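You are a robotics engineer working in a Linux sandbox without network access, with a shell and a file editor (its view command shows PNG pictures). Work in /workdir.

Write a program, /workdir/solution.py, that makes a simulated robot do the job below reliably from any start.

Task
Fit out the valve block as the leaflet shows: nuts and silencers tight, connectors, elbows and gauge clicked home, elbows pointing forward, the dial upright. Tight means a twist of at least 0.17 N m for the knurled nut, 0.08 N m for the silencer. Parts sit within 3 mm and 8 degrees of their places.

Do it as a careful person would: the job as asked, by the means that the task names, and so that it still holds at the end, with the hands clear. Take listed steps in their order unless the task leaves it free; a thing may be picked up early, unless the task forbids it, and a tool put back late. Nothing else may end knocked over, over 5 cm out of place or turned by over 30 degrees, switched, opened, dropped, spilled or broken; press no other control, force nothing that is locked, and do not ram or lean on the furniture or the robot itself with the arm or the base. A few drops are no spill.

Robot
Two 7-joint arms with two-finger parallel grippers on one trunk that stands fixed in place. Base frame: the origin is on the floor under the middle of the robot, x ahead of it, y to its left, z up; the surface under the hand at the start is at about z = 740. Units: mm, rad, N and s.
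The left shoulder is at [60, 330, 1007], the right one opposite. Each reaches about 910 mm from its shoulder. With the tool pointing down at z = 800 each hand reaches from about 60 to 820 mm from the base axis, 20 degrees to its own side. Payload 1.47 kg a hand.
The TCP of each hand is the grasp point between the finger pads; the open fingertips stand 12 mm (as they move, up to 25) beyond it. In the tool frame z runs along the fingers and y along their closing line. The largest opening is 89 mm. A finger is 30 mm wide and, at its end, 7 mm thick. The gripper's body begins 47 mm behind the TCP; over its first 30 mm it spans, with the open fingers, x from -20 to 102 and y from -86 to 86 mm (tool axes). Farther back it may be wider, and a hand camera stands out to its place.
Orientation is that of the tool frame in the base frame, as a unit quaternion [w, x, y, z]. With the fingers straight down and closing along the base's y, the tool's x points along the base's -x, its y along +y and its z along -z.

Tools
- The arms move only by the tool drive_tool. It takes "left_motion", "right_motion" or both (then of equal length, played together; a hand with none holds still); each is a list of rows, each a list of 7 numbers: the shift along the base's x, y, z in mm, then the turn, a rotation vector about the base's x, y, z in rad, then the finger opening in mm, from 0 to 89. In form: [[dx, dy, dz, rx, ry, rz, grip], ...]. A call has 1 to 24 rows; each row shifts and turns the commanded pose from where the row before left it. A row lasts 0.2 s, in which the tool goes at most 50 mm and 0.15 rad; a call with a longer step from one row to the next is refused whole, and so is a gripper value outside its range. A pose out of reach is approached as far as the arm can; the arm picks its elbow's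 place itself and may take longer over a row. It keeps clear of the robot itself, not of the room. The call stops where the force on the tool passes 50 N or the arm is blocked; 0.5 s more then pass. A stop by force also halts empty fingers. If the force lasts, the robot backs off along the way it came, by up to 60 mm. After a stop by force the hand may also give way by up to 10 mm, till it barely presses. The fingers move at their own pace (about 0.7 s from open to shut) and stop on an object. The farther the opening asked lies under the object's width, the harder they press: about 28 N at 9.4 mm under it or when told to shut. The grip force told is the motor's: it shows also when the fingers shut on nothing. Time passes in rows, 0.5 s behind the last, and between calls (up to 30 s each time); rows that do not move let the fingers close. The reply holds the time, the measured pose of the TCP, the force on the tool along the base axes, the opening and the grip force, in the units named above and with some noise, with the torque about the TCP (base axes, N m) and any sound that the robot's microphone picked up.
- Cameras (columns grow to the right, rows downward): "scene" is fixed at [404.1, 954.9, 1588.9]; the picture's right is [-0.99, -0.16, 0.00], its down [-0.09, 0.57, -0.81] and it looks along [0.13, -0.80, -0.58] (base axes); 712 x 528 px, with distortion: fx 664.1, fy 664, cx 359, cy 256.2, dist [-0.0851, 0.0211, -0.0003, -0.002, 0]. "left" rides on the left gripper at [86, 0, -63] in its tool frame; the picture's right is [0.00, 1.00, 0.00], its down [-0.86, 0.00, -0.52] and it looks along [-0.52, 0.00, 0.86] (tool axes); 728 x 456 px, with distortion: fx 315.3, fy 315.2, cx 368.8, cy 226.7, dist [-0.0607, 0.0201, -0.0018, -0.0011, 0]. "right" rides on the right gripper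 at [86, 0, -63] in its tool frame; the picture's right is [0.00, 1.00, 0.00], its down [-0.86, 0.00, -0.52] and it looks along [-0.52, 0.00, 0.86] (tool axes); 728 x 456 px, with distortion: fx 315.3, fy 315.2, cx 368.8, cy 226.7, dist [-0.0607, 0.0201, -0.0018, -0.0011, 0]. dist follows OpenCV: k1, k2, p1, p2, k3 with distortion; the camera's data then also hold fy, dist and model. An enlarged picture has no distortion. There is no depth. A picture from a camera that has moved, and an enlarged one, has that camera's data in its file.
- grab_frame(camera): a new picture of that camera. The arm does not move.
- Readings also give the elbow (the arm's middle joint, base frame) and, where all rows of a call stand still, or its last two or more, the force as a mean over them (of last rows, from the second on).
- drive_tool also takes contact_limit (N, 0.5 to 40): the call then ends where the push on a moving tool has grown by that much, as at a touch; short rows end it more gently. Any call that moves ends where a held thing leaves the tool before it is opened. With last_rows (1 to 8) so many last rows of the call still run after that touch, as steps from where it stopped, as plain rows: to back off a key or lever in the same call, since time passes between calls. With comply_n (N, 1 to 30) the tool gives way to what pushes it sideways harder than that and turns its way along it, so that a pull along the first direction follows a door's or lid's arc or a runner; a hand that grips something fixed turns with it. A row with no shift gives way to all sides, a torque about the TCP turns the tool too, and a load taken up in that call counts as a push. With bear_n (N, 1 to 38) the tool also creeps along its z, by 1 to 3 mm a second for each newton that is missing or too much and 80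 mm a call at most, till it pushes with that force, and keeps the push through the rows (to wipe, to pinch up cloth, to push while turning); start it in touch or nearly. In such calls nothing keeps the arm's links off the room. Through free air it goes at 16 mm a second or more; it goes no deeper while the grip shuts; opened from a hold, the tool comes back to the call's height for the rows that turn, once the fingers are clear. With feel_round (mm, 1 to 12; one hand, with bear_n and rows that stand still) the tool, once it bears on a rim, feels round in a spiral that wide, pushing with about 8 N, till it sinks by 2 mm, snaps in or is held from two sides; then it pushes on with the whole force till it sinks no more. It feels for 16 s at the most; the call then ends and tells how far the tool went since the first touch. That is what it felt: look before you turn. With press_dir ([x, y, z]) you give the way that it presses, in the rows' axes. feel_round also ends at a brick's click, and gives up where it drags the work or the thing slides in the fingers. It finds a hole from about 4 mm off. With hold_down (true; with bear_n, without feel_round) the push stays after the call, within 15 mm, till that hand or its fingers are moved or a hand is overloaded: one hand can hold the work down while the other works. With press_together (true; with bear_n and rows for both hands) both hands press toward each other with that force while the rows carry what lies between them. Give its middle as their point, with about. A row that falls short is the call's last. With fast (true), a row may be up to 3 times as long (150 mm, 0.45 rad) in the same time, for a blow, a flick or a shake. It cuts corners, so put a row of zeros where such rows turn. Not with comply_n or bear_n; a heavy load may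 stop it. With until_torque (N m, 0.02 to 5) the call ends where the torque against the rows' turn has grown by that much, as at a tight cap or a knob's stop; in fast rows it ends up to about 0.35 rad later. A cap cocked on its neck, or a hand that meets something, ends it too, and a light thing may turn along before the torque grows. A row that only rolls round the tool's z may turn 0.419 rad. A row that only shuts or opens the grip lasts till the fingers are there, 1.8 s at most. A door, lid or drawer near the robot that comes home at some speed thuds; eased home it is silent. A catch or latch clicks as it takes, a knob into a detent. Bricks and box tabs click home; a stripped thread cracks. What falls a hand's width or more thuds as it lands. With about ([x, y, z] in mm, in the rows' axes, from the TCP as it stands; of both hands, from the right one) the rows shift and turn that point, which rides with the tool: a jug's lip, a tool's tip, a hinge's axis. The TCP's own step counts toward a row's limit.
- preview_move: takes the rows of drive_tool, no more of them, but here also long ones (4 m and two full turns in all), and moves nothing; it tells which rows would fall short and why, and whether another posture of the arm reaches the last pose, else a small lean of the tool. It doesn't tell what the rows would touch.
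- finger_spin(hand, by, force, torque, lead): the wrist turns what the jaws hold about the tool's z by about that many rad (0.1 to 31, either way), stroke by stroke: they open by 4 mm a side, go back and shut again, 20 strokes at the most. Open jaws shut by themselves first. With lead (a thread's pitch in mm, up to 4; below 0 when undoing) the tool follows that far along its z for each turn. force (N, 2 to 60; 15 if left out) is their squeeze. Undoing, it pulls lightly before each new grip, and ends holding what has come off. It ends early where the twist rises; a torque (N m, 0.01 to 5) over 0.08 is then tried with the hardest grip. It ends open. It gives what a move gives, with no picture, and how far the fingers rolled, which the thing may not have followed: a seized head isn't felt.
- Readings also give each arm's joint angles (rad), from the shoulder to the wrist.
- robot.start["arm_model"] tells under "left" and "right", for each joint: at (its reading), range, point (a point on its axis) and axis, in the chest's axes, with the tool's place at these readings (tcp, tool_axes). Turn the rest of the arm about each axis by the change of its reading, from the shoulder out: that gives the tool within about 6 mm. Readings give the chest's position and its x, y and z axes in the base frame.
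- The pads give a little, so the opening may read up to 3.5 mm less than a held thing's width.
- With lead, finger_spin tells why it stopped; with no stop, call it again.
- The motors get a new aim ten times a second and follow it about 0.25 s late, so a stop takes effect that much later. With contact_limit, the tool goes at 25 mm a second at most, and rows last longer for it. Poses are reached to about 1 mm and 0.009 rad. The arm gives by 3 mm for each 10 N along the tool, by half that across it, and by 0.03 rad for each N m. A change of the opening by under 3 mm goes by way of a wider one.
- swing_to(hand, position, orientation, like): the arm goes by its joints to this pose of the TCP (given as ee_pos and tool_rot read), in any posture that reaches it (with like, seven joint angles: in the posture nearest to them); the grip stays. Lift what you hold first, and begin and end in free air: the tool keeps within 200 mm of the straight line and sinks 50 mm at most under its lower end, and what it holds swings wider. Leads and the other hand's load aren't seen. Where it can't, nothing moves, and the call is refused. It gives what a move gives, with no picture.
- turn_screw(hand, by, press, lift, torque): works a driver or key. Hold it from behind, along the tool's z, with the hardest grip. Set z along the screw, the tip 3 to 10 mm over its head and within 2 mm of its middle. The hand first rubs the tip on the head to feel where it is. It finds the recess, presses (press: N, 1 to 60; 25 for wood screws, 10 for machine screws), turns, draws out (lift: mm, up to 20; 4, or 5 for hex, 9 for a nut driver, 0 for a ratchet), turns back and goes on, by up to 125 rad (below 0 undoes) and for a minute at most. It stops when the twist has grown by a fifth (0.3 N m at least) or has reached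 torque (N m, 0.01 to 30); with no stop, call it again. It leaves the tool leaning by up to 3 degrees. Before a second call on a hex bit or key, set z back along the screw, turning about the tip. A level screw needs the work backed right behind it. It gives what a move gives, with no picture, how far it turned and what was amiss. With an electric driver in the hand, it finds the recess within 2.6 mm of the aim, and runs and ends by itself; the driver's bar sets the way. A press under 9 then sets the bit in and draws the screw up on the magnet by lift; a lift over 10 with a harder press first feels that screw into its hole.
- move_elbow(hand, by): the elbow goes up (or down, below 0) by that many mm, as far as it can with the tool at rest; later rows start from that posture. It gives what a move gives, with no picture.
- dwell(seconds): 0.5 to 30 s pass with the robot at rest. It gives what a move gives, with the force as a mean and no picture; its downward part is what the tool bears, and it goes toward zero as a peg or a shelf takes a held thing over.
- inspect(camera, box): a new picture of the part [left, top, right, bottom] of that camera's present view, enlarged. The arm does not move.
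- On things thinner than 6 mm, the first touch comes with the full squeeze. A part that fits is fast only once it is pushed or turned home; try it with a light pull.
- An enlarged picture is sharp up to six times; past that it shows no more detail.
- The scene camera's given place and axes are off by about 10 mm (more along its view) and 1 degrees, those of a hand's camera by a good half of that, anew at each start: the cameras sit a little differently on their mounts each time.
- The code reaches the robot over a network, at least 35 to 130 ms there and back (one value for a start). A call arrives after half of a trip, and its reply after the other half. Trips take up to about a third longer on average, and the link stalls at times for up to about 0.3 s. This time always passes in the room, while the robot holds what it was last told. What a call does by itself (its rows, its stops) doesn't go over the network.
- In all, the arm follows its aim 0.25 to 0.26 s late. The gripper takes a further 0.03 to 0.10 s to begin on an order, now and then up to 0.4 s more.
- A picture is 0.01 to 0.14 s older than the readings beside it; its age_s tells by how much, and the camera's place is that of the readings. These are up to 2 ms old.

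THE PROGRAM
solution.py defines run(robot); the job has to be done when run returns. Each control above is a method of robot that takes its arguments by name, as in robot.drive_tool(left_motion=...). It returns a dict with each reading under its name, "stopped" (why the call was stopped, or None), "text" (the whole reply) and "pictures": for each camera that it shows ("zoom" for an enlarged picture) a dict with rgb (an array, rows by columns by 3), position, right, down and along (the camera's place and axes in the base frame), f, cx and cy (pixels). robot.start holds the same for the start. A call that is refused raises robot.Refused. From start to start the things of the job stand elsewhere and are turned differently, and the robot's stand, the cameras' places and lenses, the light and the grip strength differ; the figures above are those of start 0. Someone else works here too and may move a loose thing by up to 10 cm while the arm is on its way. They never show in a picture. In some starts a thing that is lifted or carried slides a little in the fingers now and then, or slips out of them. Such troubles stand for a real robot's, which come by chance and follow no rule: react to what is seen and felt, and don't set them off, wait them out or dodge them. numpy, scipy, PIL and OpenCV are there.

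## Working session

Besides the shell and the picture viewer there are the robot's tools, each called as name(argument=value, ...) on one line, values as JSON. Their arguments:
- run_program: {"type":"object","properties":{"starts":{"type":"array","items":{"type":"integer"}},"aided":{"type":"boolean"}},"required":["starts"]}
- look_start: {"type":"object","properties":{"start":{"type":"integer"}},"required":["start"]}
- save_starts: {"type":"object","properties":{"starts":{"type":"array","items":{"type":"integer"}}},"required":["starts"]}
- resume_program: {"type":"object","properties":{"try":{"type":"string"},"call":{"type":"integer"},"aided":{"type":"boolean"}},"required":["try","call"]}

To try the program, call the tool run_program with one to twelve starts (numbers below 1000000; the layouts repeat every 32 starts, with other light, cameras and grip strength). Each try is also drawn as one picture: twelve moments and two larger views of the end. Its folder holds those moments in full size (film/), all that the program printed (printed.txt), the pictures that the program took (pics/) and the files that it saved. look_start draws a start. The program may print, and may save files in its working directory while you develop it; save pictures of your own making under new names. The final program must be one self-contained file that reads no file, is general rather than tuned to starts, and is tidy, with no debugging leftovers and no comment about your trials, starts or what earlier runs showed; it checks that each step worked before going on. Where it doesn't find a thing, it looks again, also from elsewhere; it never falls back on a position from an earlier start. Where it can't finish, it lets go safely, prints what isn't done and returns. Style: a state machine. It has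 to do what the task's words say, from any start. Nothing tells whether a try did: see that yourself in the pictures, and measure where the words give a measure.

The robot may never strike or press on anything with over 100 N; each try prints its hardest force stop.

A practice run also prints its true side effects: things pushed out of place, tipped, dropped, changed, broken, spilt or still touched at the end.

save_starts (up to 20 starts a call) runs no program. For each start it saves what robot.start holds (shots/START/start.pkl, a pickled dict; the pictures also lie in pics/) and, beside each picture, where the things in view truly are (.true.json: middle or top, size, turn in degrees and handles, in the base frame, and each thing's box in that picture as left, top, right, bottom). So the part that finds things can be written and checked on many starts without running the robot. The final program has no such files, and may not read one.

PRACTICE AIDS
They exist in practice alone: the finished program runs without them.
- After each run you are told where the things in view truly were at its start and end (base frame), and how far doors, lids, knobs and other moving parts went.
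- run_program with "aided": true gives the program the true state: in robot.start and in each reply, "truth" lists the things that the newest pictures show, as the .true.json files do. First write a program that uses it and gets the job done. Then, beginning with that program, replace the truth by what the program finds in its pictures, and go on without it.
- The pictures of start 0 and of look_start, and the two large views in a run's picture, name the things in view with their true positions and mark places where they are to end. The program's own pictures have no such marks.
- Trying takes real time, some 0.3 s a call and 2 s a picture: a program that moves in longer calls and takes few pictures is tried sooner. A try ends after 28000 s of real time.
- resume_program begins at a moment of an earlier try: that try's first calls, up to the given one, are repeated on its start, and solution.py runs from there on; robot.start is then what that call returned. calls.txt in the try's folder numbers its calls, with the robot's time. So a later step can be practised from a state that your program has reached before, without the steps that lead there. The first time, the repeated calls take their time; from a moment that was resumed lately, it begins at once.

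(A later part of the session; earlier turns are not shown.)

```bash
cd /workdir && cat src/a_head.py src/b_shape.py src/c_models.py src/c_parts.py src/c_zkinds.py
```

```text
"""Fits out the valve block as its leaflet shows.

The hand cameras are calibrated on the block and the rack, the loose parts are found by fitting
solid models to the pictures, and a state machine brings them to the block one by one, in the
leaflet's order. Lengths are in mm, angles in rad, poses are 4 x 4 matrices in the block's frame.
"""
import collections
import copy
import functools
import itertools
import math
import re
from dataclasses import dataclass

import cv2
import numpy as np
from scipy.optimize import least_squares
from scipy.spatial import ConvexHull
from scipy.spatial.transform import Rotation

cv2.setNumThreads(1)

X, Y, Z = np.eye(3)
HERE = np.eye(4)
DOWN = np.diag([-1.0, 1.0, -1.0, 1.0])      # the tool, fingers down and closing along y


# ------------------------------------------------------------------------------------ poses

def frame(rotation=None, position=(0, 0, 0)):
    pose = np.eye(4)
    if rotation is not None:
        pose[:3, :3] = rotation
    pose[:3, 3] = position
    return pose


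def shift(x=0.0, y=0.0, z=0.0):
    return frame(position=(x, y, z))


def turn(vector):
    """The rotation about a rotation vector, as a pose."""
    return frame(cv2.Rodrigues(np.array(vector, float))[0])


def turn_of(pose):
    return Rotation.from_matrix(pose[..., :3, :3]).as_rotvec()


def inverse(pose):
    return frame(pose[:3, :3].T, -pose[:3, :3].T @ pose[:3, 3])


def apply(pose, points):
    return np.asarray(points) @ pose[:3, :3].T + pose[:3, 3]


def nudge(pose, step, centre):
    """The pose shifted by step[:3] and turned by step[3:] about a point."""
    return shift(*(centre + step[:3])) @ turn(step[3:]) @ shift(*-centre) @ pose


def raised(pose, height):
    return shift(z=height) @ pose


def norm(vectors):
    return np.linalg.norm(vectors, axis=-1)


def unit(vectors):
    return vectors / np.maximum(norm(vectors), 1e-9)[..., None]


def align(start, end):
    """The least rotation that takes one direction to another."""
    axis = np.cross(start, end)
    if norm(axis) < 1e-6:
        axis = np.cross(start, X if abs(start[0]) < 0.9 else Y)
    return turn(unit(axis) * math.acos(np.clip(np.dot(start, end), -1, 1)))


def wrap(angle, period=2 * math.pi):
    return (angle + period / 2) % period - period / 2


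def heading(vector):
    return math.atan2(vector[1], vector[0])


def sphere_points(count):
    k = np.arange(count) + 0.5
    height, around = 1 - 2 * k / count, k * math.pi * (3 - math.sqrt(5))
    radius = np.sqrt(1 - height ** 2)
    return np.stack([radius * np.cos(around), radius * np.sin(around), height], 1)


# ----------------------------------------------------------------------------------- shapes

class Solid:
    """A convex piece of one colour. Pieces of the same name show no edge where they meet."""

    def __init__(self, corners, colour, name=None, edged=True):
        self.corners = np.asarray(corners, float)
        self.colour = colour
        self.name = name or colour
        self.edged = edged
        self.hull = ConvexHull(self.corners)
        self.planes = np.unique(self.hull.equations.round(5), axis=0)


def box(x, y, z, bevel=0.0):
    """Corners of a box over three ranges, with rounded edges if a bevel is given."""
    limits = np.array([x, y, z], float)
    signs = np.array(list(itertools.product((-1, 1), repeat=3)))
    cores = limits.mean(1) + signs * ((limits[:, 1] - limits[:, 0]) / 2 - bevel)
    if not bevel:
        return cores
    fan = unit(np.array(list(itertools.product((0, 1), repeat=3))[1:], float))
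    return (cores[:, None] + bevel * signs[:, None] * fan).reshape(-1, 3)


def lathe(profile, at=(0, 0), sides=24):
    """Corners of a body turned about z, from its (radius, z) pairs."""
    around = np.arange(sides) * 2 * math.pi / sides
    return np.array([[at[0] + r * math.cos(a), at[1] + r * math.sin(a), z]
                     for r, z in profile for a in around])


def rod(radius, low, high, at=(0, 0), sides=24):
    return lathe([(radius, low), (radius, high)], at, sides)


def disc(radius, z, at=(0, 0), sides=24):
    """A mark on a level face: a hole's mouth or a dial."""
    return rod(radius, z - 0.04, z + 0.04, at, sides)


class Shape:
    """A rigid thing made of solids."""

    def __init__(self, solids):
        self.solids = solids
        self.corners = np.vstack([s.corners for s in solids])
        self.centre = (self.corners.min(0) + self.corners.max(0)) / 2
        self.radius = norm(self.corners - self.centre).max()
        self.planes = np.vstack([s.planes for s in solids]).astype(np.float32)
        self.starts = np.cumsum([0] + [len(s.planes) for s in solids[:-1]])
        names = [s.name for s in solids]
        self.labels = np.array([names.index(n) for n in names] + [-1])

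    def cast(self, eye, points):
        """For rays from the eye through points: the solid met first (or -1) and how far along."""
        slope = self.planes[:, :3] @ (points - eye).astype(np.float32).T
        slope[slope == 0] = 1e-9
        reach = -(self.planes[:, :3] @ eye.astype(np.float32) + self.planes[:, 3])[:, None] / slope
        enter = np.maximum.reduceat(np.where(slope < 0, reach, 0), self.starts)
        leave = np.minimum.reduceat(np.where(slope > 0, reach, np.inf), self.starts)
        enter[enter >= leave] = np.inf
        depth = enter.min(0)
        return np.where(np.isfinite(depth), enter.argmin(0), -1), depth

    def distances(self, points):
        """About how far each point lies outside each solid (below 0: inside)."""
        heights = self.planes[:, :3] @ points.astype(np.float32).T + self.planes[:, 3:]
        return np.maximum.reduceat(heights, self.starts)


def hidden(eye, points, blockers):
    """Which points one of the (shape, pose) pairs hides from the eye."""
    covered = np.zeros(len(points), bool)
    rays = unit(points - eye)
    for shape, pose in blockers:
        towards = apply(pose, shape.centre) - eye
        near = ~covered & (norm(np.cross(rays, towards)) < shape.radius)
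        if near.any():
            back = inverse(pose)
            covered[near] = shape.cast(apply(back, eye), apply(back, points[near]))[1] < 1
    return covered


# ------------------------------------------------------------------------- the workplace
# The block's frame lies in the middle of its top face, x to the back and y to the left.

BENCH_Z = -30.0
BLOCK_OVER_FLOOR = 770.0
RACK_X, RACK_TOP, HOLE_DEPTH = -150.0, -10.0, 14.2
STATIONS = (81.0, 27.0, -27.0, -81.0)
STEM_X, PORT_X, PORT_HEIGHT = 28.0, -36.0, 3.0
SILENCER_PORTS = ((28.0, 130.0), (28.0, -130.0))
GAUGE_PORT = (-28.0, 130.0)
RACK_HOLES = ((135, 5.3), (90, 3.7), (45, 3.7), (0, 3.7), (-45, 3.7), (-90, 5.3), (-145, 4.7))
RACK_SCREWS = [(RACK_X + x, y) for x in (-18, 18) for y in (-168, 153)]


def fixture_shape():
    """The valve block and the rack, which are both screwed to the bench."""
    rack = (RACK_X - 25, RACK_X + 25), (-175, 160)
    solids = [Solid(box((-50, 50), (-150, 150), (BENCH_Z, -0.1)), "metal", edged=False),
              Solid(box((-50, 50), (-150, 150), (-0.1, 0)), "metal", "top"),
              Solid(box(*rack, (BENCH_Z, RACK_TOP - 0.1)), "cream", edged=False),
              Solid(box(*rack, (RACK_TOP - 0.1, RACK_TOP)), "cream", "top"),
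              Solid(rod(7.5, 0, PORT_HEIGHT, GAUGE_PORT, 16), "black"),
              Solid(rod(9.5, 0, 7, (-28, -130), 8), "busy", edged=False),
              Solid(rod(6, 0, 19, (-28, -130), 8), "busy", edged=False),
              Solid(box((-12, 12), (-170, 170), (BENCH_Z, -24)), "metal", edged=False)]
    for y in STATIONS:
        solids += [Solid(rod(6.5, 0, PORT_HEIGHT, (PORT_X, y), 16), "black"),
                   Solid(rod(5, 0, 32, (STEM_X, y), 16), "metal", "stem"),
                   Solid(lathe([(4, 31), (4, 44), (3, 45)], (STEM_X, y), 12), "metal", "stem")]
    solids += [Solid(disc(5.15, 0, at, 16), "dark") for at in SILENCER_PORTS]
    solids += [Solid(disc(r, RACK_TOP, (RACK_X, y), 16), "dark") for y, r in RACK_HOLES]
    solids += [Solid(rod(2.7, RACK_TOP, RACK_TOP + 0.9, at, 12), "dark") for at in RACK_SCREWS]
    return Shape(solids)


FIXTURE = fixture_shape()
FIXTURE_MARKS = np.array([(PORT_X, y, 2) for y in STATIONS] + [(*GAUGE_PORT, 2)]
                         + [(*at, 0) for at in SILENCER_PORTS]
                         + [(RACK_X, y, RACK_TOP) for y, _ in RACK_HOLES]
                         + [(*at, RACK_TOP) for at in RACK_SCREWS])
BENCH = Shape([Solid(box((-273, 500), (-403, 800), (-60, BENCH_Z)), "bench")])
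# The controller and the plugs of its leads.
BYSTANDERS = Shape([Solid(box((55, 145), (395, 750), (BENCH_Z, 35)), "busy")] + [
    Solid(box((x - 11, x + 11), (y, 750), (BENCH_Z, -16)), "busy")
    for x, y in ((1, 449), (-54, 474), (-107, 439), (-162, 479), (-215, 482))])
# The wall, its light switch and the wiring chart.
ROOM = Shape([Solid(box((-900, 600), (-500, -417), (BENCH_Z, 900)), "busy"),
              Solid(box((-680, -560), (-420, -395), (340, 470)), "busy"),
              Solid(box((195, 400), (485, 900), (BENCH_Z, 270)), "busy")])

# The frames of the leaflet and the trays lie on the bench: under the page's lower edge, and in the middle.
PAGE = shift(z=4.5) @ turn(math.radians(30) * Y)
LEAFLET = Shape([Solid(apply(PAGE, box((0, 0.1), (-210, 210), (0, 297))), "busy", "page"),
                 Solid(np.vstack([apply(PAGE, box((0.1, 8), (-215, 215), (0, 300))),
                                  box((0.5, 175), (-215, 215), (0, 1))]), "busy", edged=False)])
ELBOWS_ON_PAGE = apply(PAGE, [(0, y, 31.5) for y in (-105.5, -124.7, -143.9, -163)])
TRAY_FLOOR, TRAY_RIM = 4.0, 10.0


def tray_shape(colour):
    rounded = np.vstack([rod(10, 0, TRAY_RIM, (x, y), 16) for x in (-110, 110) for y in (-57, 57)])
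    solids = [Solid(rounded * (1, 1, TRAY_FLOOR / TRAY_RIM), colour)]
    for side in (-1, 1):
        solids += [Solid(rounded[side * rounded[:, 0] > 115], colour), Solid(rounded[side * rounded[:, 1] > 62], colour)]
    return Shape(solids)


TRAYS = {colour: tray_shape(colour) for colour in ("yellow", "navy")}


# --------------------------------------------------------------------------------- the parts
# A part's frame lies where it meets its seat, with z up and its front towards -x.

def elbow_shape(colour):
    outlet = shift(z=14.6) @ turn(-math.pi / 2 * Y)
    return Shape([Solid(box((-7, 7), (-7, 7), (0, 22), 2.4), colour),
                  Solid(lathe([(3, 1), (3, -11.5), (2.1, -12.7)], sides=12), "pale", "stem"),
                  Solid(apply(outlet, lathe([(6.25, 5), (6.25, 16.4), (5.7, 17)], sides=16)), colour),
                  Solid(apply(outlet, rod(5.6, 16, 19.6, sides=16)), "pale", "collet"),
                  Solid(apply(outlet, disc(3, 19.7, sides=12)), "black")])


SILENCER = Shape([Solid(lathe([(4.65, 1), (4.65, -5.8), (3.65, -7)], sides=16), "white", "stub"),
                  Solid(rod(10.4, 0, 11.7), "white", "collar"),
                  Solid(rod(10.4, 11.7, 11.8), "white", "rim"),
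                  Solid(lathe([(9, 5), (9, 33.2), (8.2, 35), (6.4, 35.8)]), "white")])
COIL = Shape([Solid(box((-15, 15), (-15, 15), (0, 34)), "black"),
              Solid(box((-42, -14), (-12, 12), (0, 12)), "black"),
              Solid(lathe([(7.4, 11), (7.4, 17.4), (6, 18.8)], (-30, 0), 16), "brass"),
              Solid(disc(5.3, 34, sides=16), "dark")])
NUT = Shape([Solid(rod(12.25, 2.5, 12.9), "brass", "knurl"),
             Solid(rod(12.25, 12.9, 13), "brass"),
             Solid(rod(8, 0, 3, sides=12), "brass", "knurl"),
             Solid(disc(4.35, 13, sides=16), "dark")])
CONNECTOR = Shape([Solid(box((-11, 11), (-11, 11), (0, 22), 0.6), "grey"),
                   Solid(lathe([(6, 21), (6, 28), (5.5, 28.6)], sides=16), "grey", "gland"),
                   Solid(disc(4.5, 28.7, sides=16), "black")])
NEEDLE = 0.75 * math.pi          # where the gauge's needle rests; the top of its dial is towards x
GAUGE = Shape([Solid(lathe([(19, 0), (20, 1), (20, 14), (19, 15)], sides=32), "black"),
               Solid(rod(18, 15, 15.7, sides=32), "white"),
               Solid(lathe([(3.9, 1), (3.9, -18), (2.9, -19.3)], sides=12), "brass"),
               Solid(rod(1.5, 15, 16.2, sides=10), "black", "hub")])


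@dataclass
class Hold:
    """A way to take a part between the pads."""
    middle: tuple       # the point midway between the pads
    width: float
    turns: list         # of the tool, before it is tilted about its closing line
    depths: tuple       # how far the fingertips may reach past the middle, the best first


class Kind:
    """A kind of part: its shape, how many there are, and how it can lie still."""

    SIDES = sphere_points(200).astype(np.float32)

    def __init__(self, name, shape, count, colours, rests, sides, period, holds, holes=()):
        self.name, self.shape, self.count = name, shape, count
        self.colours = colours          # those by which it is noticed
        self.rests = rests              # turns with which it commonly stands or lies on a level face
        self.sides = sides              # turns that lay it down
        self.period = period            # the turn about z after which it looks the same, 0 if round
        self.holds = holds              # see Hold
        self.holes = holes              # radii of the rack's holes that take its stem; without any, it has a flat foot
        self.stem = -shape.corners[:, 2].min()
        self.proud = max(self.stem - HOLE_DEPTH, 0)     # how much of the stem then stays out of the hole

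    def looks(self):
        """From each of SIDES: points spread over what shows of the part, their colours, and its area."""
        shape, steps = self.shape, np.linspace(-1, 1, 29) * self.shape.radius
        screen = level_grid(steps, steps, 0).reshape(-1, 3)
        palette = np.array([PALETTE.index(solid.colour) for solid in shape.solids])
        points, colours, areas = [], [], []
        for side in self.SIDES:
            eye, through = shape.centre + 250 * side, shape.centre + apply(align(Z, side), screen)
            solids, depths = shape.cast(eye, through)
            hits = np.flatnonzero(solids >= 0)
            areas.append(len(hits) * (steps[1] - steps[0]) ** 2)
            hits = hits[np.linspace(0, len(hits) - 1, 56).round().astype(int)]
            points.append(eye + (through[hits] - eye) * depths[hits, None])
            colours.append(palette[solids[hits]])
        return np.float32(points), np.array(colours), np.float32(areas)

    def heart(self):
        """The middle of what shows the colours by which the part is noticed."""
        points, colours, _ = self.looks
        return points[np.isin(colours, [PALETTE.index(colour) for colour in self.colours])].mean(0)

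    def points(self):
        """Points all over it."""
        return skin([solid.corners for solid in self.shape.solids], 7)

    def tips(self):
        """The corners that the part can rest on."""
        return np.float32(self.shape.corners[np.unique((self.SIDES @ self.shape.corners.T).argmax(1))])


UPRIGHT, ON_BACK, UPSIDE_DOWN = (turn(k * math.pi / 2 * Y) for k in (0, 1, 2))
ON_SIDES = [turn(k * math.pi / 2 * X) for k in (1, -1)]
ALL_ROUND = [turn(k * math.pi / 12 * Z) @ DOWN for k in range(24)]
ALONG_X, ALONG_Y, ALONG_Z = ALL_ROUND[6::12], ALL_ROUND[::12], [side @ DOWN for side in ON_SIDES]
ON_RIM = [ON_BACK @ turn(k * math.pi / 12 * Z) for k in range(24)]
ON_FLANKS = ON_SIDES + [ON_BACK]
ELBOW_HOLDS = [Hold((-2, 0, 12.5), 14, ALONG_Y, (8, 5, 1)), Hold((-6.3, 0, 17), 26.6, ALONG_X, (4.5, 2.5, 1)),
               Hold((0, 0, 4.65), 34.7, ALONG_Z, (5, 3)), Hold((0, 0, -8), 6, ALL_ROUND[::2], (4.5, 2.5)),
               Hold((-13.5, 0, 14.6), 12.5, [turn(k * math.pi / 6 * X) @ DOWN for k in range(12)], (4.5, 2.5))]
KINDS = {kind.name: kind for kind in (
    Kind("coil", COIL, 4, ["black"], [UPRIGHT], ON_FLANKS, 2 * math.pi,
         [Hold((-3, 0, 22), 30, ALONG_Y, (10, 4)), Hold((0, 0, 27), 30, ALONG_X, (5.5, 1)),
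          Hold((0, 0, 17), 34, ALONG_Z, (8, 2)), Hold((-13.5, 0, 7), 57, ALONG_X, (4, 1))]),
    Kind("gauge", GAUGE, 1, ["black", "white"], [UPRIGHT], ON_RIM, 2 * math.pi,
         [Hold((0, 0, 7.5), 40, ALL_ROUND, (5.5, 3.5))], (4.7, 5.3)),
    Kind("nut", NUT, 4, ["brass"], [UPRIGHT], ON_RIM, 0, [Hold((0, 0, 8), 24.5, ALL_ROUND, (5, 3, 1))]),
    *(Kind(colour + " elbow", elbow_shape(colour), 2, [colour], ON_SIDES + [UPSIDE_DOWN], ON_FLANKS, 2 * math.pi,
           ELBOW_HOLDS, (3.7,)) for colour in ("red", "blue")),
    Kind("silencer", SILENCER, 2, ["white"], [UPRIGHT], ON_RIM, 0, [Hold((0, 0, 23), 18, ALL_ROUND, (9, 5))], (5.3,)),
    Kind("connector", CONNECTOR, 4, ["grey"], [UPRIGHT], ON_RIM[::6], math.pi / 2,
         [Hold((0, 0, 13), 22, ALONG_X + ALONG_Y, (9, 5, 1)), Hold((0, 0, 25.5), 12, ALL_ROUND[::2], (2.5,))]))}


@dataclass(eq=False)
class Seat:
    """A place on the block for a part."""
    kind: Kind
    pose: np.ndarray
    entry: float                # how far over its seat the part first touches
    joint: str                  # "slide", "click" or "screw"
    torque: float = 0.0         # what a screwed part is tightened to, with a margin
    carrier: object = None      # the seat of the part that it sits on
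    part: object = None         # what is fitted there
    fast: bool = False          # the part last brought there was heard to click home

    @property
    def place(self):
        """The pose, as the part below has come to sit."""
        return self.carrier.part.pose @ inverse(self.carrier.pose) @ self.pose if self.carrier else self.pose

    def has_entered(self, pose):
        """Whether a part at a pose stands on the seat's axis, and lower than where it first touches."""
        local = inverse(self.place) @ pose
        return norm(local[:2, 3]) < 3.5 and -5 < local[2, 3] < self.entry and local[2, 2] > 0.98

    def __str__(self):
        return f"the {self.kind.name} at y = {self.pose[1, 3]:.0f}"


def leaflet_steps(elbow_colours):
    """The seats, in the order of the leaflet's steps."""
    coils = [Seat(KINDS["coil"], shift(STEM_X, y), 45, "slide") for y in STATIONS]
    return ([Seat(KINDS["silencer"], shift(*at), 7, "screw", 0.13) for at in SILENCER_PORTS]
            + coils
            + [Seat(KINDS["nut"], coil.pose @ shift(z=34), 11, "screw", 0.25, coil) for coil in coils]
            + [Seat(KINDS["connector"], coil.pose @ shift(-30, 0, 12), 6.8, "click", carrier=coil) for coil in coils]
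            + [Seat(KINDS[colour + " elbow"], shift(PORT_X, y, PORT_HEIGHT), 12.7, "click")
               for y, colour in zip(STATIONS, elbow_colours)]
            + [Seat(KINDS["gauge"], shift(*GAUGE_PORT, 10), 12.3, "click")])
```

```bash
cd /workdir && cat src/d_hand.py src/e_view.py src/f_colour.py src/g_edges.py
```

```text
# ---------------------------------------------------------------------------------- the hand

CAMERA_IN_TOOL = frame(np.array([[0, -0.85603, -0.51693], [1, 0, 0], [0, -0.51693, 0.85603]]), (86, 0, -63))
WIDEST = 89.0


def fingertip(opening):
    """How far the fingertips stand beyond the TCP: they ride on links 55 mm long."""
    return math.sqrt(55 ** 2 - (opening / 2 - 9) ** 2) - 30


def finger_pieces(opening):
    """Corners of the pads, their backs and the links, in the tool frame."""
    tip, gap = fingertip(opening), opening / 2
    knee_y, knee_z = 51 + 0.44 * opening, -35 - 0.35 * opening
    link = [(x, y, z) for x in (-13, 13) for y, z in
            ((gap + 3, tip - 46), (gap + 13, tip - 39), (knee_y, knee_z + 2), (knee_y, knee_z - 6), (30, -85))]
    left = [box((-15, 15), (gap, gap + 7), (tip - 40, tip)),
            box((-8, 8), (gap + 6, gap + 13), (tip - 46, tip - 7.5)), np.array(link)]
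    return left + [piece * (1, -1, 1) for piece in left]


HAND_BODY = [np.vstack([box((-25, 25), (-50, 50), (-48, -47)), box((-36, 36), (-46, 46), (-150, -120))]),
             rod(39, -215, -150, sides=8),
             box((-56, -30), (-18, 18), (-122, -79)),
             box((72, 107), (-15, 15), (-97, -57)),
             np.vstack([box((30, 40), (-8, 8), (-128, -114)), box((72, 82), (-8, 8), (-97, -83))])]


def skin(pieces, spacing):
    """Points along the edges and across the faces of convex pieces."""
    points = []
    for corners in pieces:
        triangles = corners[ConvexHull(corners).simplices]
        for start, end in zip(triangles.reshape(-1, 3), np.roll(triangles, 1, 1).reshape(-1, 3)):
            points.append(np.linspace(start, end, int(norm(end - start) / spacing) + 2))
    points = np.vstack(pieces + points)
    return points[np.unique((points / (0.8 * spacing)).round(), axis=0, return_index=True)[1]]


@functools.lru_cache(None)
def hand_points(opening):
    """Points all over the hand, widely spaced."""
    return skin(finger_pieces(opening) + HAND_BODY, 20)


@functools.lru_cache(None)
def pad_points(opening):
    """Points on the pads and their backs, closely spaced."""
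    pieces = finger_pieces(opening)
    return skin(pieces[:2] + pieces[3:5], 4)


@functools.lru_cache(None)
def body_points(opening):
    """Points on the rest of the hand."""
    return np.vstack([skin(finger_pieces(opening)[2::3], 10), skin(HAND_BODY, 16)])


def finger_shape(opening):
    return Shape([Solid(piece, "black") for piece in finger_pieces(opening)])


# ----------------------------------------------------------------------------------- pictures

def camera_pose(picture):
    axes = np.stack([picture["right"], picture["down"], picture["along"]], 1)
    return frame(Rotation.from_matrix(axes).as_matrix(), picture["position"])


class View:
    """A picture without distortion, and the pose of the camera that took it."""

    def __init__(self, picture, arm):
        self.rgb = picture["rgb"]
        self.arm, self.opening, self.reading = arm, arm.opening, arm.reading
        self.focal = float(picture["f"])
        self.middle = np.array([picture["cx"], picture["cy"]], float)
        self.size = np.array(self.rgb.shape[1::-1])
        self.told = camera_pose(picture)
        self.settle()

    def settle(self):
        """Takes over what is known by now of the robot's stand and of the camera."""
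        self.pose = self.arm.base @ self.told @ self.arm.mount
        self.tool = self.arm.origin @ self.reading
        self.tint = self.arm.tint
        self.clear = np.ones(self.rgb.shape[:2], np.uint8)
        for piece in finger_pieces(self.opening):
            grown = piece + 1.5 * np.sign(piece - piece.mean(0))
            seen = apply(inverse(self.pose) @ self.tool, grown)
            seen[:, 2] = np.maximum(seen[:, 2], 15)
            outline = cv2.convexHull((seen[:, :2] / seen[:, 2:] * self.focal + self.middle).astype(np.int32))
            cv2.fillConvexPoly(self.clear, outline, 0)

    @property
    def eye(self):
        return self.pose[:3, 3]

    def project(self, points):
        seen = apply(inverse(self.pose), points)
        return seen[..., :2] / np.maximum(seen[..., 2:], 1.0) * self.focal + self.middle

    def rays(self, pixels):
        flat = (np.asarray(pixels, float) - self.middle) / self.focal
        return np.concatenate([flat, np.ones_like(flat[..., :1])], -1) @ self.pose[:3, :3].T

    def on_level(self, pixels, z):
        rays = self.rays(pixels)
        return self.eye + rays * ((z - self.eye[2]) / np.minimum(rays[..., 2:], -1e-3))

    def scale_at(self, point):
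        """Pixels to the mm."""
        return self.focal / max((point - self.eye) @ self.pose[:3, 2], 1.0)

    def shows(self, pixels, margin=0, past_fingers=True):
        inside = ((pixels >= margin) & (pixels < self.size - 1 - margin)).all(-1)
        if past_fingers:
            u, v = np.moveaxis(np.clip(pixels, 0, self.size - 1).astype(int), -1, 0)
            inside &= self.clear[v, u] > 0
        return inside

    def sample(self, image, points, outside=0):
        """An image of this view at a 2D array of points in space."""
        return cv2.remap(image, self.project(points).astype(np.float32), None, cv2.INTER_LINEAR,
                         borderValue=outside)


def level_grid(xs, ys, z):
    x, y = np.meshgrid(xs, ys, indexing="ij")
    return np.stack([x, y, np.full_like(x, z, dtype=float)], -1)


# ------------------------------------------------------------------------------------ colours

BENCH_RGB, RACK_RGB = np.array([86.0, 106.0, 92.0]), np.array([169.0, 164.0, 146.0])
# A pixel's tone is its log brightness, log red over green and log blue over green, once the bench has
# BENCH_RGB. Each colour has a few shades (lit, in shadow, in glare): share, mean tone, spread of the tone.
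COLOURS = {
    "bench": [(0.73, 4.50, -0.20, -0.14, 0.22, 0.03, 0.03),
              (0.17, 4.00, -0.17, -0.15, 0.29, 0.03, 0.04),
              (0.10, 4.75, -0.17, -0.10, 0.17, 0.03, 0.02)],
    "yellow": [(0.70, 4.56, 0.20, -1.17, 0.17, 0.02, 0.15),
               (0.18, 4.77, 0.17, -0.81, 0.17, 0.02, 0.11),
               (0.12, 4.05, 0.25, -1.19, 0.34, 0.03, 0.17)],
    "navy": [(0.59, 4.27, -0.36, 0.43, 0.16, 0.03, 0.03),
             (0.27, 4.20, -0.31, 0.39, 0.26, 0.03, 0.03),
             (0.13, 4.01, -0.26, 0.34, 0.48, 0.04, 0.04)],
    "cream": [(0.75, 5.13, 0.03, -0.11, 0.15, 0.02, 0.02),
              (0.10, 5.18, 0.02, -0.10, 0.14, 0.03, 0.03),
              (0.15, 4.40, 0.02, -0.15, 0.40, 0.03, 0.04)],
    "metal": [(0.78, 4.63, 0.09, -0.17, 0.20, 0.02, 0.03),
              (0.17, 5.00, 0.05, -0.10, 0.23, 0.03, 0.04),
              (0.05, 4.30, -0.04, -0.15, 0.29, 0.07, 0.04)],
    "dark": [(0.76, 3.88, 0.07, -0.18, 0.44, 0.04, 0.06),
             (0.24, 2.45, 0.02, -0.02, 0.19, 0.07, 0.07)],
    "black": [(0.51, 3.43, 0.06, -0.05, 0.27, 0.03, 0.04),
              (0.44, 3.15, 0.04, -0.09, 0.48, 0.06, 0.07),
              (0.05, 3.11, 0.15, -0.32, 0.34, 0.05, 0.10)],
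    "brass": [(0.56, 4.24, 0.27, -0.76, 0.18, 0.03, 0.05),
              (0.22, 4.42, 0.21, -0.67, 0.30, 0.03, 0.06),
              (0.17, 3.65, 0.09, -0.71, 0.28, 0.10, 0.15),
              (0.05, 5.01, 0.12, -0.52, 0.24, 0.04, 0.10)],
    "grey": [(0.60, 4.48, -0.02, -0.00, 0.25, 0.03, 0.03),
             (0.35, 3.98, -0.01, -0.06, 0.29, 0.05, 0.04),
             (0.04, 4.27, -0.04, 0.05, 0.39, 0.02, 0.04)],
    "white": [(0.57, 5.17, 0.03, -0.06, 0.20, 0.02, 0.03),
              (0.24, 4.59, 0.05, -0.13, 0.32, 0.03, 0.05),
              (0.16, 5.29, 0.00, -0.03, 0.15, 0.03, 0.03),
              (0.02, 4.49, 0.12, -0.29, 0.19, 0.03, 0.06)],
    "pale": [(0.51, 4.95, 0.02, -0.08, 0.22, 0.03, 0.03),
             (0.32, 4.49, 0.04, -0.12, 0.31, 0.03, 0.04),
             (0.17, 4.43, 0.06, -0.11, 0.48, 0.11, 0.12)],
    "red": [(0.63, 4.16, 1.17, -0.13, 0.19, 0.08, 0.03),
            (0.19, 3.63, 0.99, -0.17, 0.31, 0.18, 0.06),
            (0.18, 4.54, 0.86, -0.05, 0.22, 0.15, 0.03)],
    "blue": [(0.53, 4.31, -0.53, 0.61, 0.21, 0.06, 0.03),
             (0.28, 4.21, -0.43, 0.54, 0.40, 0.06, 0.04),
             (0.19, 4.32, -0.29, 0.43, 0.60, 0.08, 0.07)],
}
PALETTE = list(COLOURS) + ["busy"]      # busy: things of any colour
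TONE_AXES = np.arange(2.3, 5.6, 0.1), np.arange(-0.8, 1.4, 0.02), np.arange(-1.6, 0.8, 0.02)
STRAY = -1.5                            # the log likelihood of a tone that nothing explains


def likeness_table():
    """The log likelihood of each tone under each colour."""
    table = []
    for shades in COLOURS.values():
        density = 1e-4
        for share, *numbers in shades:
            bells = [np.exp(-0.5 * ((axis - mean) / spread) ** 2) / (2.507 * spread)
                     for axis, mean, spread in zip(TONE_AXES, numbers[:3], numbers[3:])]
            density = density + share * np.einsum("i,j,k", *bells)
        table.append(np.float32(np.log(density)).ravel())
    return np.array(table + [np.max(table, 0)])


LIKENESS = likeness_table()


def tones(rgb, tint):
    red, green, blue = np.moveaxis(np.log(rgb * np.float32(tint) + 10), -1, 0)
    return (red + green + blue) / 3, red - green, blue - green


def tone_codes(rgb, tint):
    """The pixels' columns in LIKENESS."""
    codes = 0
    for values, axis in zip(tones(rgb, tint), TONE_AXES):
        steps = (values - float(axis[0])) / float(axis[1] - axis[0]) + 0.5
        codes = codes * len(axis) + np.clip(steps, 0, len(axis) - 1).astype(np.int32)
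    return codes


def camera_tint(views):
    """The factors that give the front strip of the bench its known colour in one camera's pictures."""
    strip = level_grid(np.arange(-265, -185, 4.0), np.arange(-390, 400, 4.0), BENCH_Z)
    return BENCH_RGB / np.median(np.vstack([v.sample(v.rgb, strip)[v.shows(v.project(strip))] for v in views]), 0)


class Evidence:
    """A view at half size, with the depth and the colour that the known things have in it."""

    def __init__(self, view, items):
        self.view = view
        width, height = view.size // 2
        small = cv2.resize(view.rgb[:2 * height, :2 * width], (width, height), interpolation=cv2.INTER_AREA)
        self.codes = tone_codes(small, view.tint)
        self.rays = np.float32(view.rays(2 * np.indices((width, height)).T + 0.5))
        self.depth = np.where(view.clear[:2 * height:2, :2 * width:2], 9e3, 0).astype(np.float32)
        self.depth[[0, -1]] = self.depth[:, [0, -1]] = 0
        self.colours = np.full((height, width), PALETTE.index("busy"), np.uint8)
        self.background = None
        self.paint(items)
        self.balance_rack(small)

    def balance_rack(self, small):
        """Gives the rack its known colour exactly, for a white part differs little from it."""
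        cream = PALETTE.index("cream")
        rack = self.colours == cream
        plain = rack & (LIKENESS[cream, self.codes] > 2)
        if plain.sum() > rack.sum() / 2 + 50:
            self.codes[rack] = tone_codes(small[rack], RACK_RGB / np.median(small[plain], 0))
            self.paint([])

    def paint(self, items):
        """Adds things to what is known."""
        for shape, pose in items:
            for solid in shape.solids:
                pixels = np.clip(self.view.project(apply(pose, solid.corners)) / 2, 0, self.depth.shape[::-1])
                (left, top), (right, bottom) = pixels.min(0).astype(int), np.ceil(pixels.max(0)).astype(int)
                if left < right and top < bottom:
                    self.paint_solid(solid, pose, np.s_[top:bottom + 1, left:right + 1])
        nearby = [spread(self.colours, np.ones((3, 3))) for spread in (cv2.dilate, cv2.erode)]
        self.background = np.maximum(np.max([LIKENESS[colours, self.codes] for colours in (self.colours, *nearby)], 0), STRAY)

    def paint_solid(self, solid, pose, window):
        planes, rays = np.float32(solid.planes @ inverse(pose)), self.rays[window]
        slope = planes[:, :3] @ rays.reshape(-1, 3).T + np.float32(1e-12)
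        reach = -np.float32(planes[:, :3] @ self.view.eye + planes[:, 3])[:, None] / slope
        enter = np.where(slope < 0, reach, 0).max(0).reshape(rays.shape[:2])
        leave = np.where(slope > 0, reach, np.inf).min(0).reshape(rays.shape[:2])
        nearer = (enter < leave) & (enter < self.depth[window])
        self.depth[window][nearer] = enter[nearer]
        self.colours[window][nearer] = PALETTE.index(solid.colour)

    def locate(self, points):
        """The pixels of points, as indices into the flattened picture, and which points are in sight."""
        back = np.float32(inverse(self.view.pose))
        x, y, z = np.moveaxis(points @ back[:3, :3].T + back[:3, 3], -1, 0)
        scale = np.float32(self.view.focal / 2) / np.maximum(z, 1)
        height, width = self.depth.shape
        u, v = (np.clip(along * scale + np.float32(middle / 2 + 0.25), 0, size - 1).astype(np.int32)
                for along, middle, size in zip((x, y), self.view.middle, (width, height)))
        pixels = v * width + u
        return pixels, self.depth.ravel()[pixels] > np.maximum(z - 3, 0)

    def gain(self, colours, pixels):
        """How much better colours explain pixels than the known things do, from -1 to 1."""
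        return np.clip((LIKENESS[colours, self.codes.ravel()[pixels]] - self.background.ravel()[pixels]) / 3, -1, 1)


def colour_drop(view, profile, colours):
    """Favours the places along lines across an outline where the shape's colour ends."""
    if view.tint is None:
        return 1.0
    likes = LIKENESS[np.array([PALETTE.index(colour) for colour in colours])[:, None], tone_codes(profile, view.tint)]
    inside = np.clip((likes + 3) / 6, 0, 1)
    return 0.3 + np.maximum(np.roll(inside, 4, 1) - np.roll(inside, -4, 1), 0)


# ------------------------------------------------------------------------------ edge fitting

def outline(view, shape, pose, count, blockers=(), in_hand=False):
    """Points on the edges that a view should show of a shape: places, outward normals, solids."""
    rims = []
    for index, solid in enumerate(shape.solids):
        if not solid.edged:
            continue
        corners = apply(pose, solid.corners)
        pixels = view.project(corners)
        start = cv2.convexHull(pixels.astype(np.float32), returnPoints=False)[:, 0]
        if len(start) > 2:
            end = np.roll(start, -1)
            rims.append(np.column_stack([corners[start], corners[end], pixels[end] - pixels[start],
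                                         np.full(len(start), index)]))
    rims = np.vstack(rims)
    lengths = norm(rims[:, 3:6] - rims[:, :3])
    ends = np.cumsum(lengths)
    along = (np.arange(count) + 0.5) * ends[-1] / count
    rim = np.searchsorted(ends, along)
    share = ((ends[rim] - along) / lengths[rim])[:, None]
    points = rims[rim, :3] * share + rims[rim, 3:6] * (1 - share)
    normals = unit(rims[rim, 7:5:-1] * (1, -1))
    owners = rims[rim, 8].astype(int)
    keep = view.shows(view.project(points), 4, not in_hand)
    points, normals, owners = points[keep], normals[keep], owners[keep]
    back = inverse(pose)
    eye, outward = apply(back, view.eye), normals @ view.pose[:3, :2].T
    inner = shape.cast(eye, apply(back, points - 0.15 * outward))[0]
    outer = shape.cast(eye, apply(back, points + 0.4 * outward))[0]
    keep = (inner == owners) & (shape.labels[outer] != shape.labels[owners])
    keep[keep] = ~hidden(view.eye, points[keep], blockers)
    return points[keep], normals[keep], owners[keep]


def nearest_edges(view, pixels, normals, colours, reach):
    """How far along its normal each point has the likeliest edge (in pixels), and how clear it is."""
    steps = np.arange(-2 * reach - 3, 2 * reach + 3.01, 0.5)
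    lines = pixels[:, None] + steps[:, None] * normals[:, None]
    sideways = normals[:, None, ::-1] * (1.2, -1.2)
    profile = sum(cv2.remap(view.rgb, (lines + k * sideways).astype(np.float32), None, cv2.INTER_LINEAR,
                            borderMode=cv2.BORDER_REPLICATE).astype(np.float32) for k in (-1, 0, 1)) / 3
    profile = cv2.GaussianBlur(profile, (9, 1), 1.4)
    slope = norm(np.gradient(profile, 0.5, axis=1))
    peaks = (slope >= np.roll(slope, 1, 1)) & (slope > np.roll(slope, -1, 1))
    peaks[:, :4] = peaks[:, -4:] = False
    merit = peaks * np.minimum(slope, 20) * np.exp(-0.5 * (steps / reach) ** 2)
    merit *= colour_drop(view, profile, colours)
    best, rows = merit.argmax(1).clip(1, len(steps) - 2), np.arange(len(pixels))
    before, at, after = (slope[rows, best + k] for k in (-1, 0, 1))
    offsets = steps[best] + np.clip(0.25 * (before - after) / np.minimum(before - 2 * at + after, -1e-6), -0.5, 0.5)
    return offsets, np.minimum(1, at / 6) * (merit[rows, best] > 0)


@dataclass
class Fit:
    pose: np.ndarray
    support: float              # the share of the expected edges that the pictures show
    information: np.ndarray     # of a shift and a turn about the shape's centre
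    in_sight: float             # the share of the shape's edges that are expected in a picture


def fit_edges(shape, guess, views, reaches, spread, count=300, blockers=(), in_hand=False):
    """Moves a shape until its edges lie on those of the pictures.

    reaches: how far to search in each round. spread: how far the guess may be off, as three
    shifts and three turns, or as a covariance matrix.
    """
    spread = np.asarray(spread, float)
    prior = np.linalg.inv(spread) if spread.ndim == 2 else np.diag(spread ** -2.0)
    anchor, pose = apply(guess, shape.centre), guess
    for reach in reaches:
        centre = apply(pose, shape.centre)
        information, pull, met, expected = np.zeros((6, 6)), np.zeros(6), 0.0, 0
        for view in views:
            points, normals, owners = outline(view, shape, pose, count, blockers, in_hand)
            if len(points) < 5:
                continue
            scale = view.scale_at(points.mean(0))
            colours = [shape.solids[k].colour for k in owners]
            offsets, clarity = nearest_edges(view, view.project(points), normals, colours, max(1.0, reach * scale))
            seen = apply(inverse(view.pose), points)
            slopes = np.column_stack([normals, -(normals * seen[:, :2]).sum(1) / seen[:, 2]])
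            slopes = (slopes * view.focal / seen[:, 2:]) @ view.pose[:3, :3].T
            rows = np.hstack([slopes, np.cross(points - centre, slopes)])
            noise = math.hypot(0.7, 0.25 * scale) * 2
            weights = clarity / (1 + (offsets / max(0.8, 0.7 * reach * scale)) ** 2) ** 2 / noise ** 2
            information += rows.T @ (rows * weights[:, None])
            pull += rows.T @ (weights * offsets)
            met += (clarity * (np.abs(offsets) < max(1.0, 0.5 * scale))).sum()
            expected += len(points)
        drift = np.concatenate([centre - anchor, turn_of(pose @ inverse(guess))])
        pose = nudge(pose, np.linalg.solve(information + prior, pull - prior @ drift), centre)
    return Fit(pose, met / max(expected, 20), information, expected / count / len(views))


def match_marks(view, height, extent):
    """The likeliest poses of the fixture near its expected place, by its dark holes and rings."""
    cell, border = 2.0, 110
    side = int(extent / cell) + border
    steps = cell * np.arange(-side, side + 1)
    darkness = {}
    for z in (1.0, RACK_TOP):
        grid = level_grid(steps, steps, height + z)
        grey = view.sample(view.rgb, grid).astype(np.float32).mean(2)
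        around = cv2.morphologyEx(grey, cv2.MORPH_CLOSE, np.ones((11, 11)))
        dark = np.clip((around - grey) / (around + 20), 0, 0.35) * view.sample(view.clear, grid)
        dark = cv2.GaussianBlur(dark, (0, 0), 1.0)
        darkness[z] = cv2.dilate(dark, np.ones((3, 3))) - cv2.blur(dark, (13, 13))
    span = 2 * (side - border) + 1
    yaws = np.radians([-6, -4, -2, -1, 0, 1, 2, 4, 6])
    votes = np.zeros((len(yaws), span, span), np.float32)
    for layer, yaw in zip(votes, yaws):
        for mark in apply(turn(yaw * Z), FIXTURE_MARKS):
            i, j = np.round(mark[:2] / cell).astype(int) + border
            layer += darkness[1.0 if mark[2] > -1 else RACK_TOP][i:i + span, j:j + span]
    matches = []
    for _ in range(2):
        k, i, j = np.unravel_index(votes.argmax(), votes.shape)
        matches.append((votes[k, i, j], shift(steps[i + border], steps[j + border], height) @ turn(yaws[k] * Z)))
        votes[:, max(i - 6, 0):i + 7, max(j - 6, 0):j + 7] = -9
    return matches


def sight_fixture(view, extent):
    """The fixture's pose as one picture tells it, or None where too little of it shows."""
    matches = [match for height in (-10, 0, 10) for match in match_marks(view, height, extent)]
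    fits = []
    for _, pose in sorted(matches, key=lambda match: -match[0])[:4]:
        if view.shows(view.project(apply(pose, FIXTURE_MARKS))).sum() >= 7:
            fits.append(fit_edges(FIXTURE, pose, [view], (5, 4, 3, 2, 1.2, 0.8, 0.6), [6, 6, 8, 0.015, 0.015, 0.02], 900))
            if fits[-1].support > 0.85:
                break
    return max((fit for fit in fits if fit.support > 0.72), key=lambda fit: fit.support, default=None)
```

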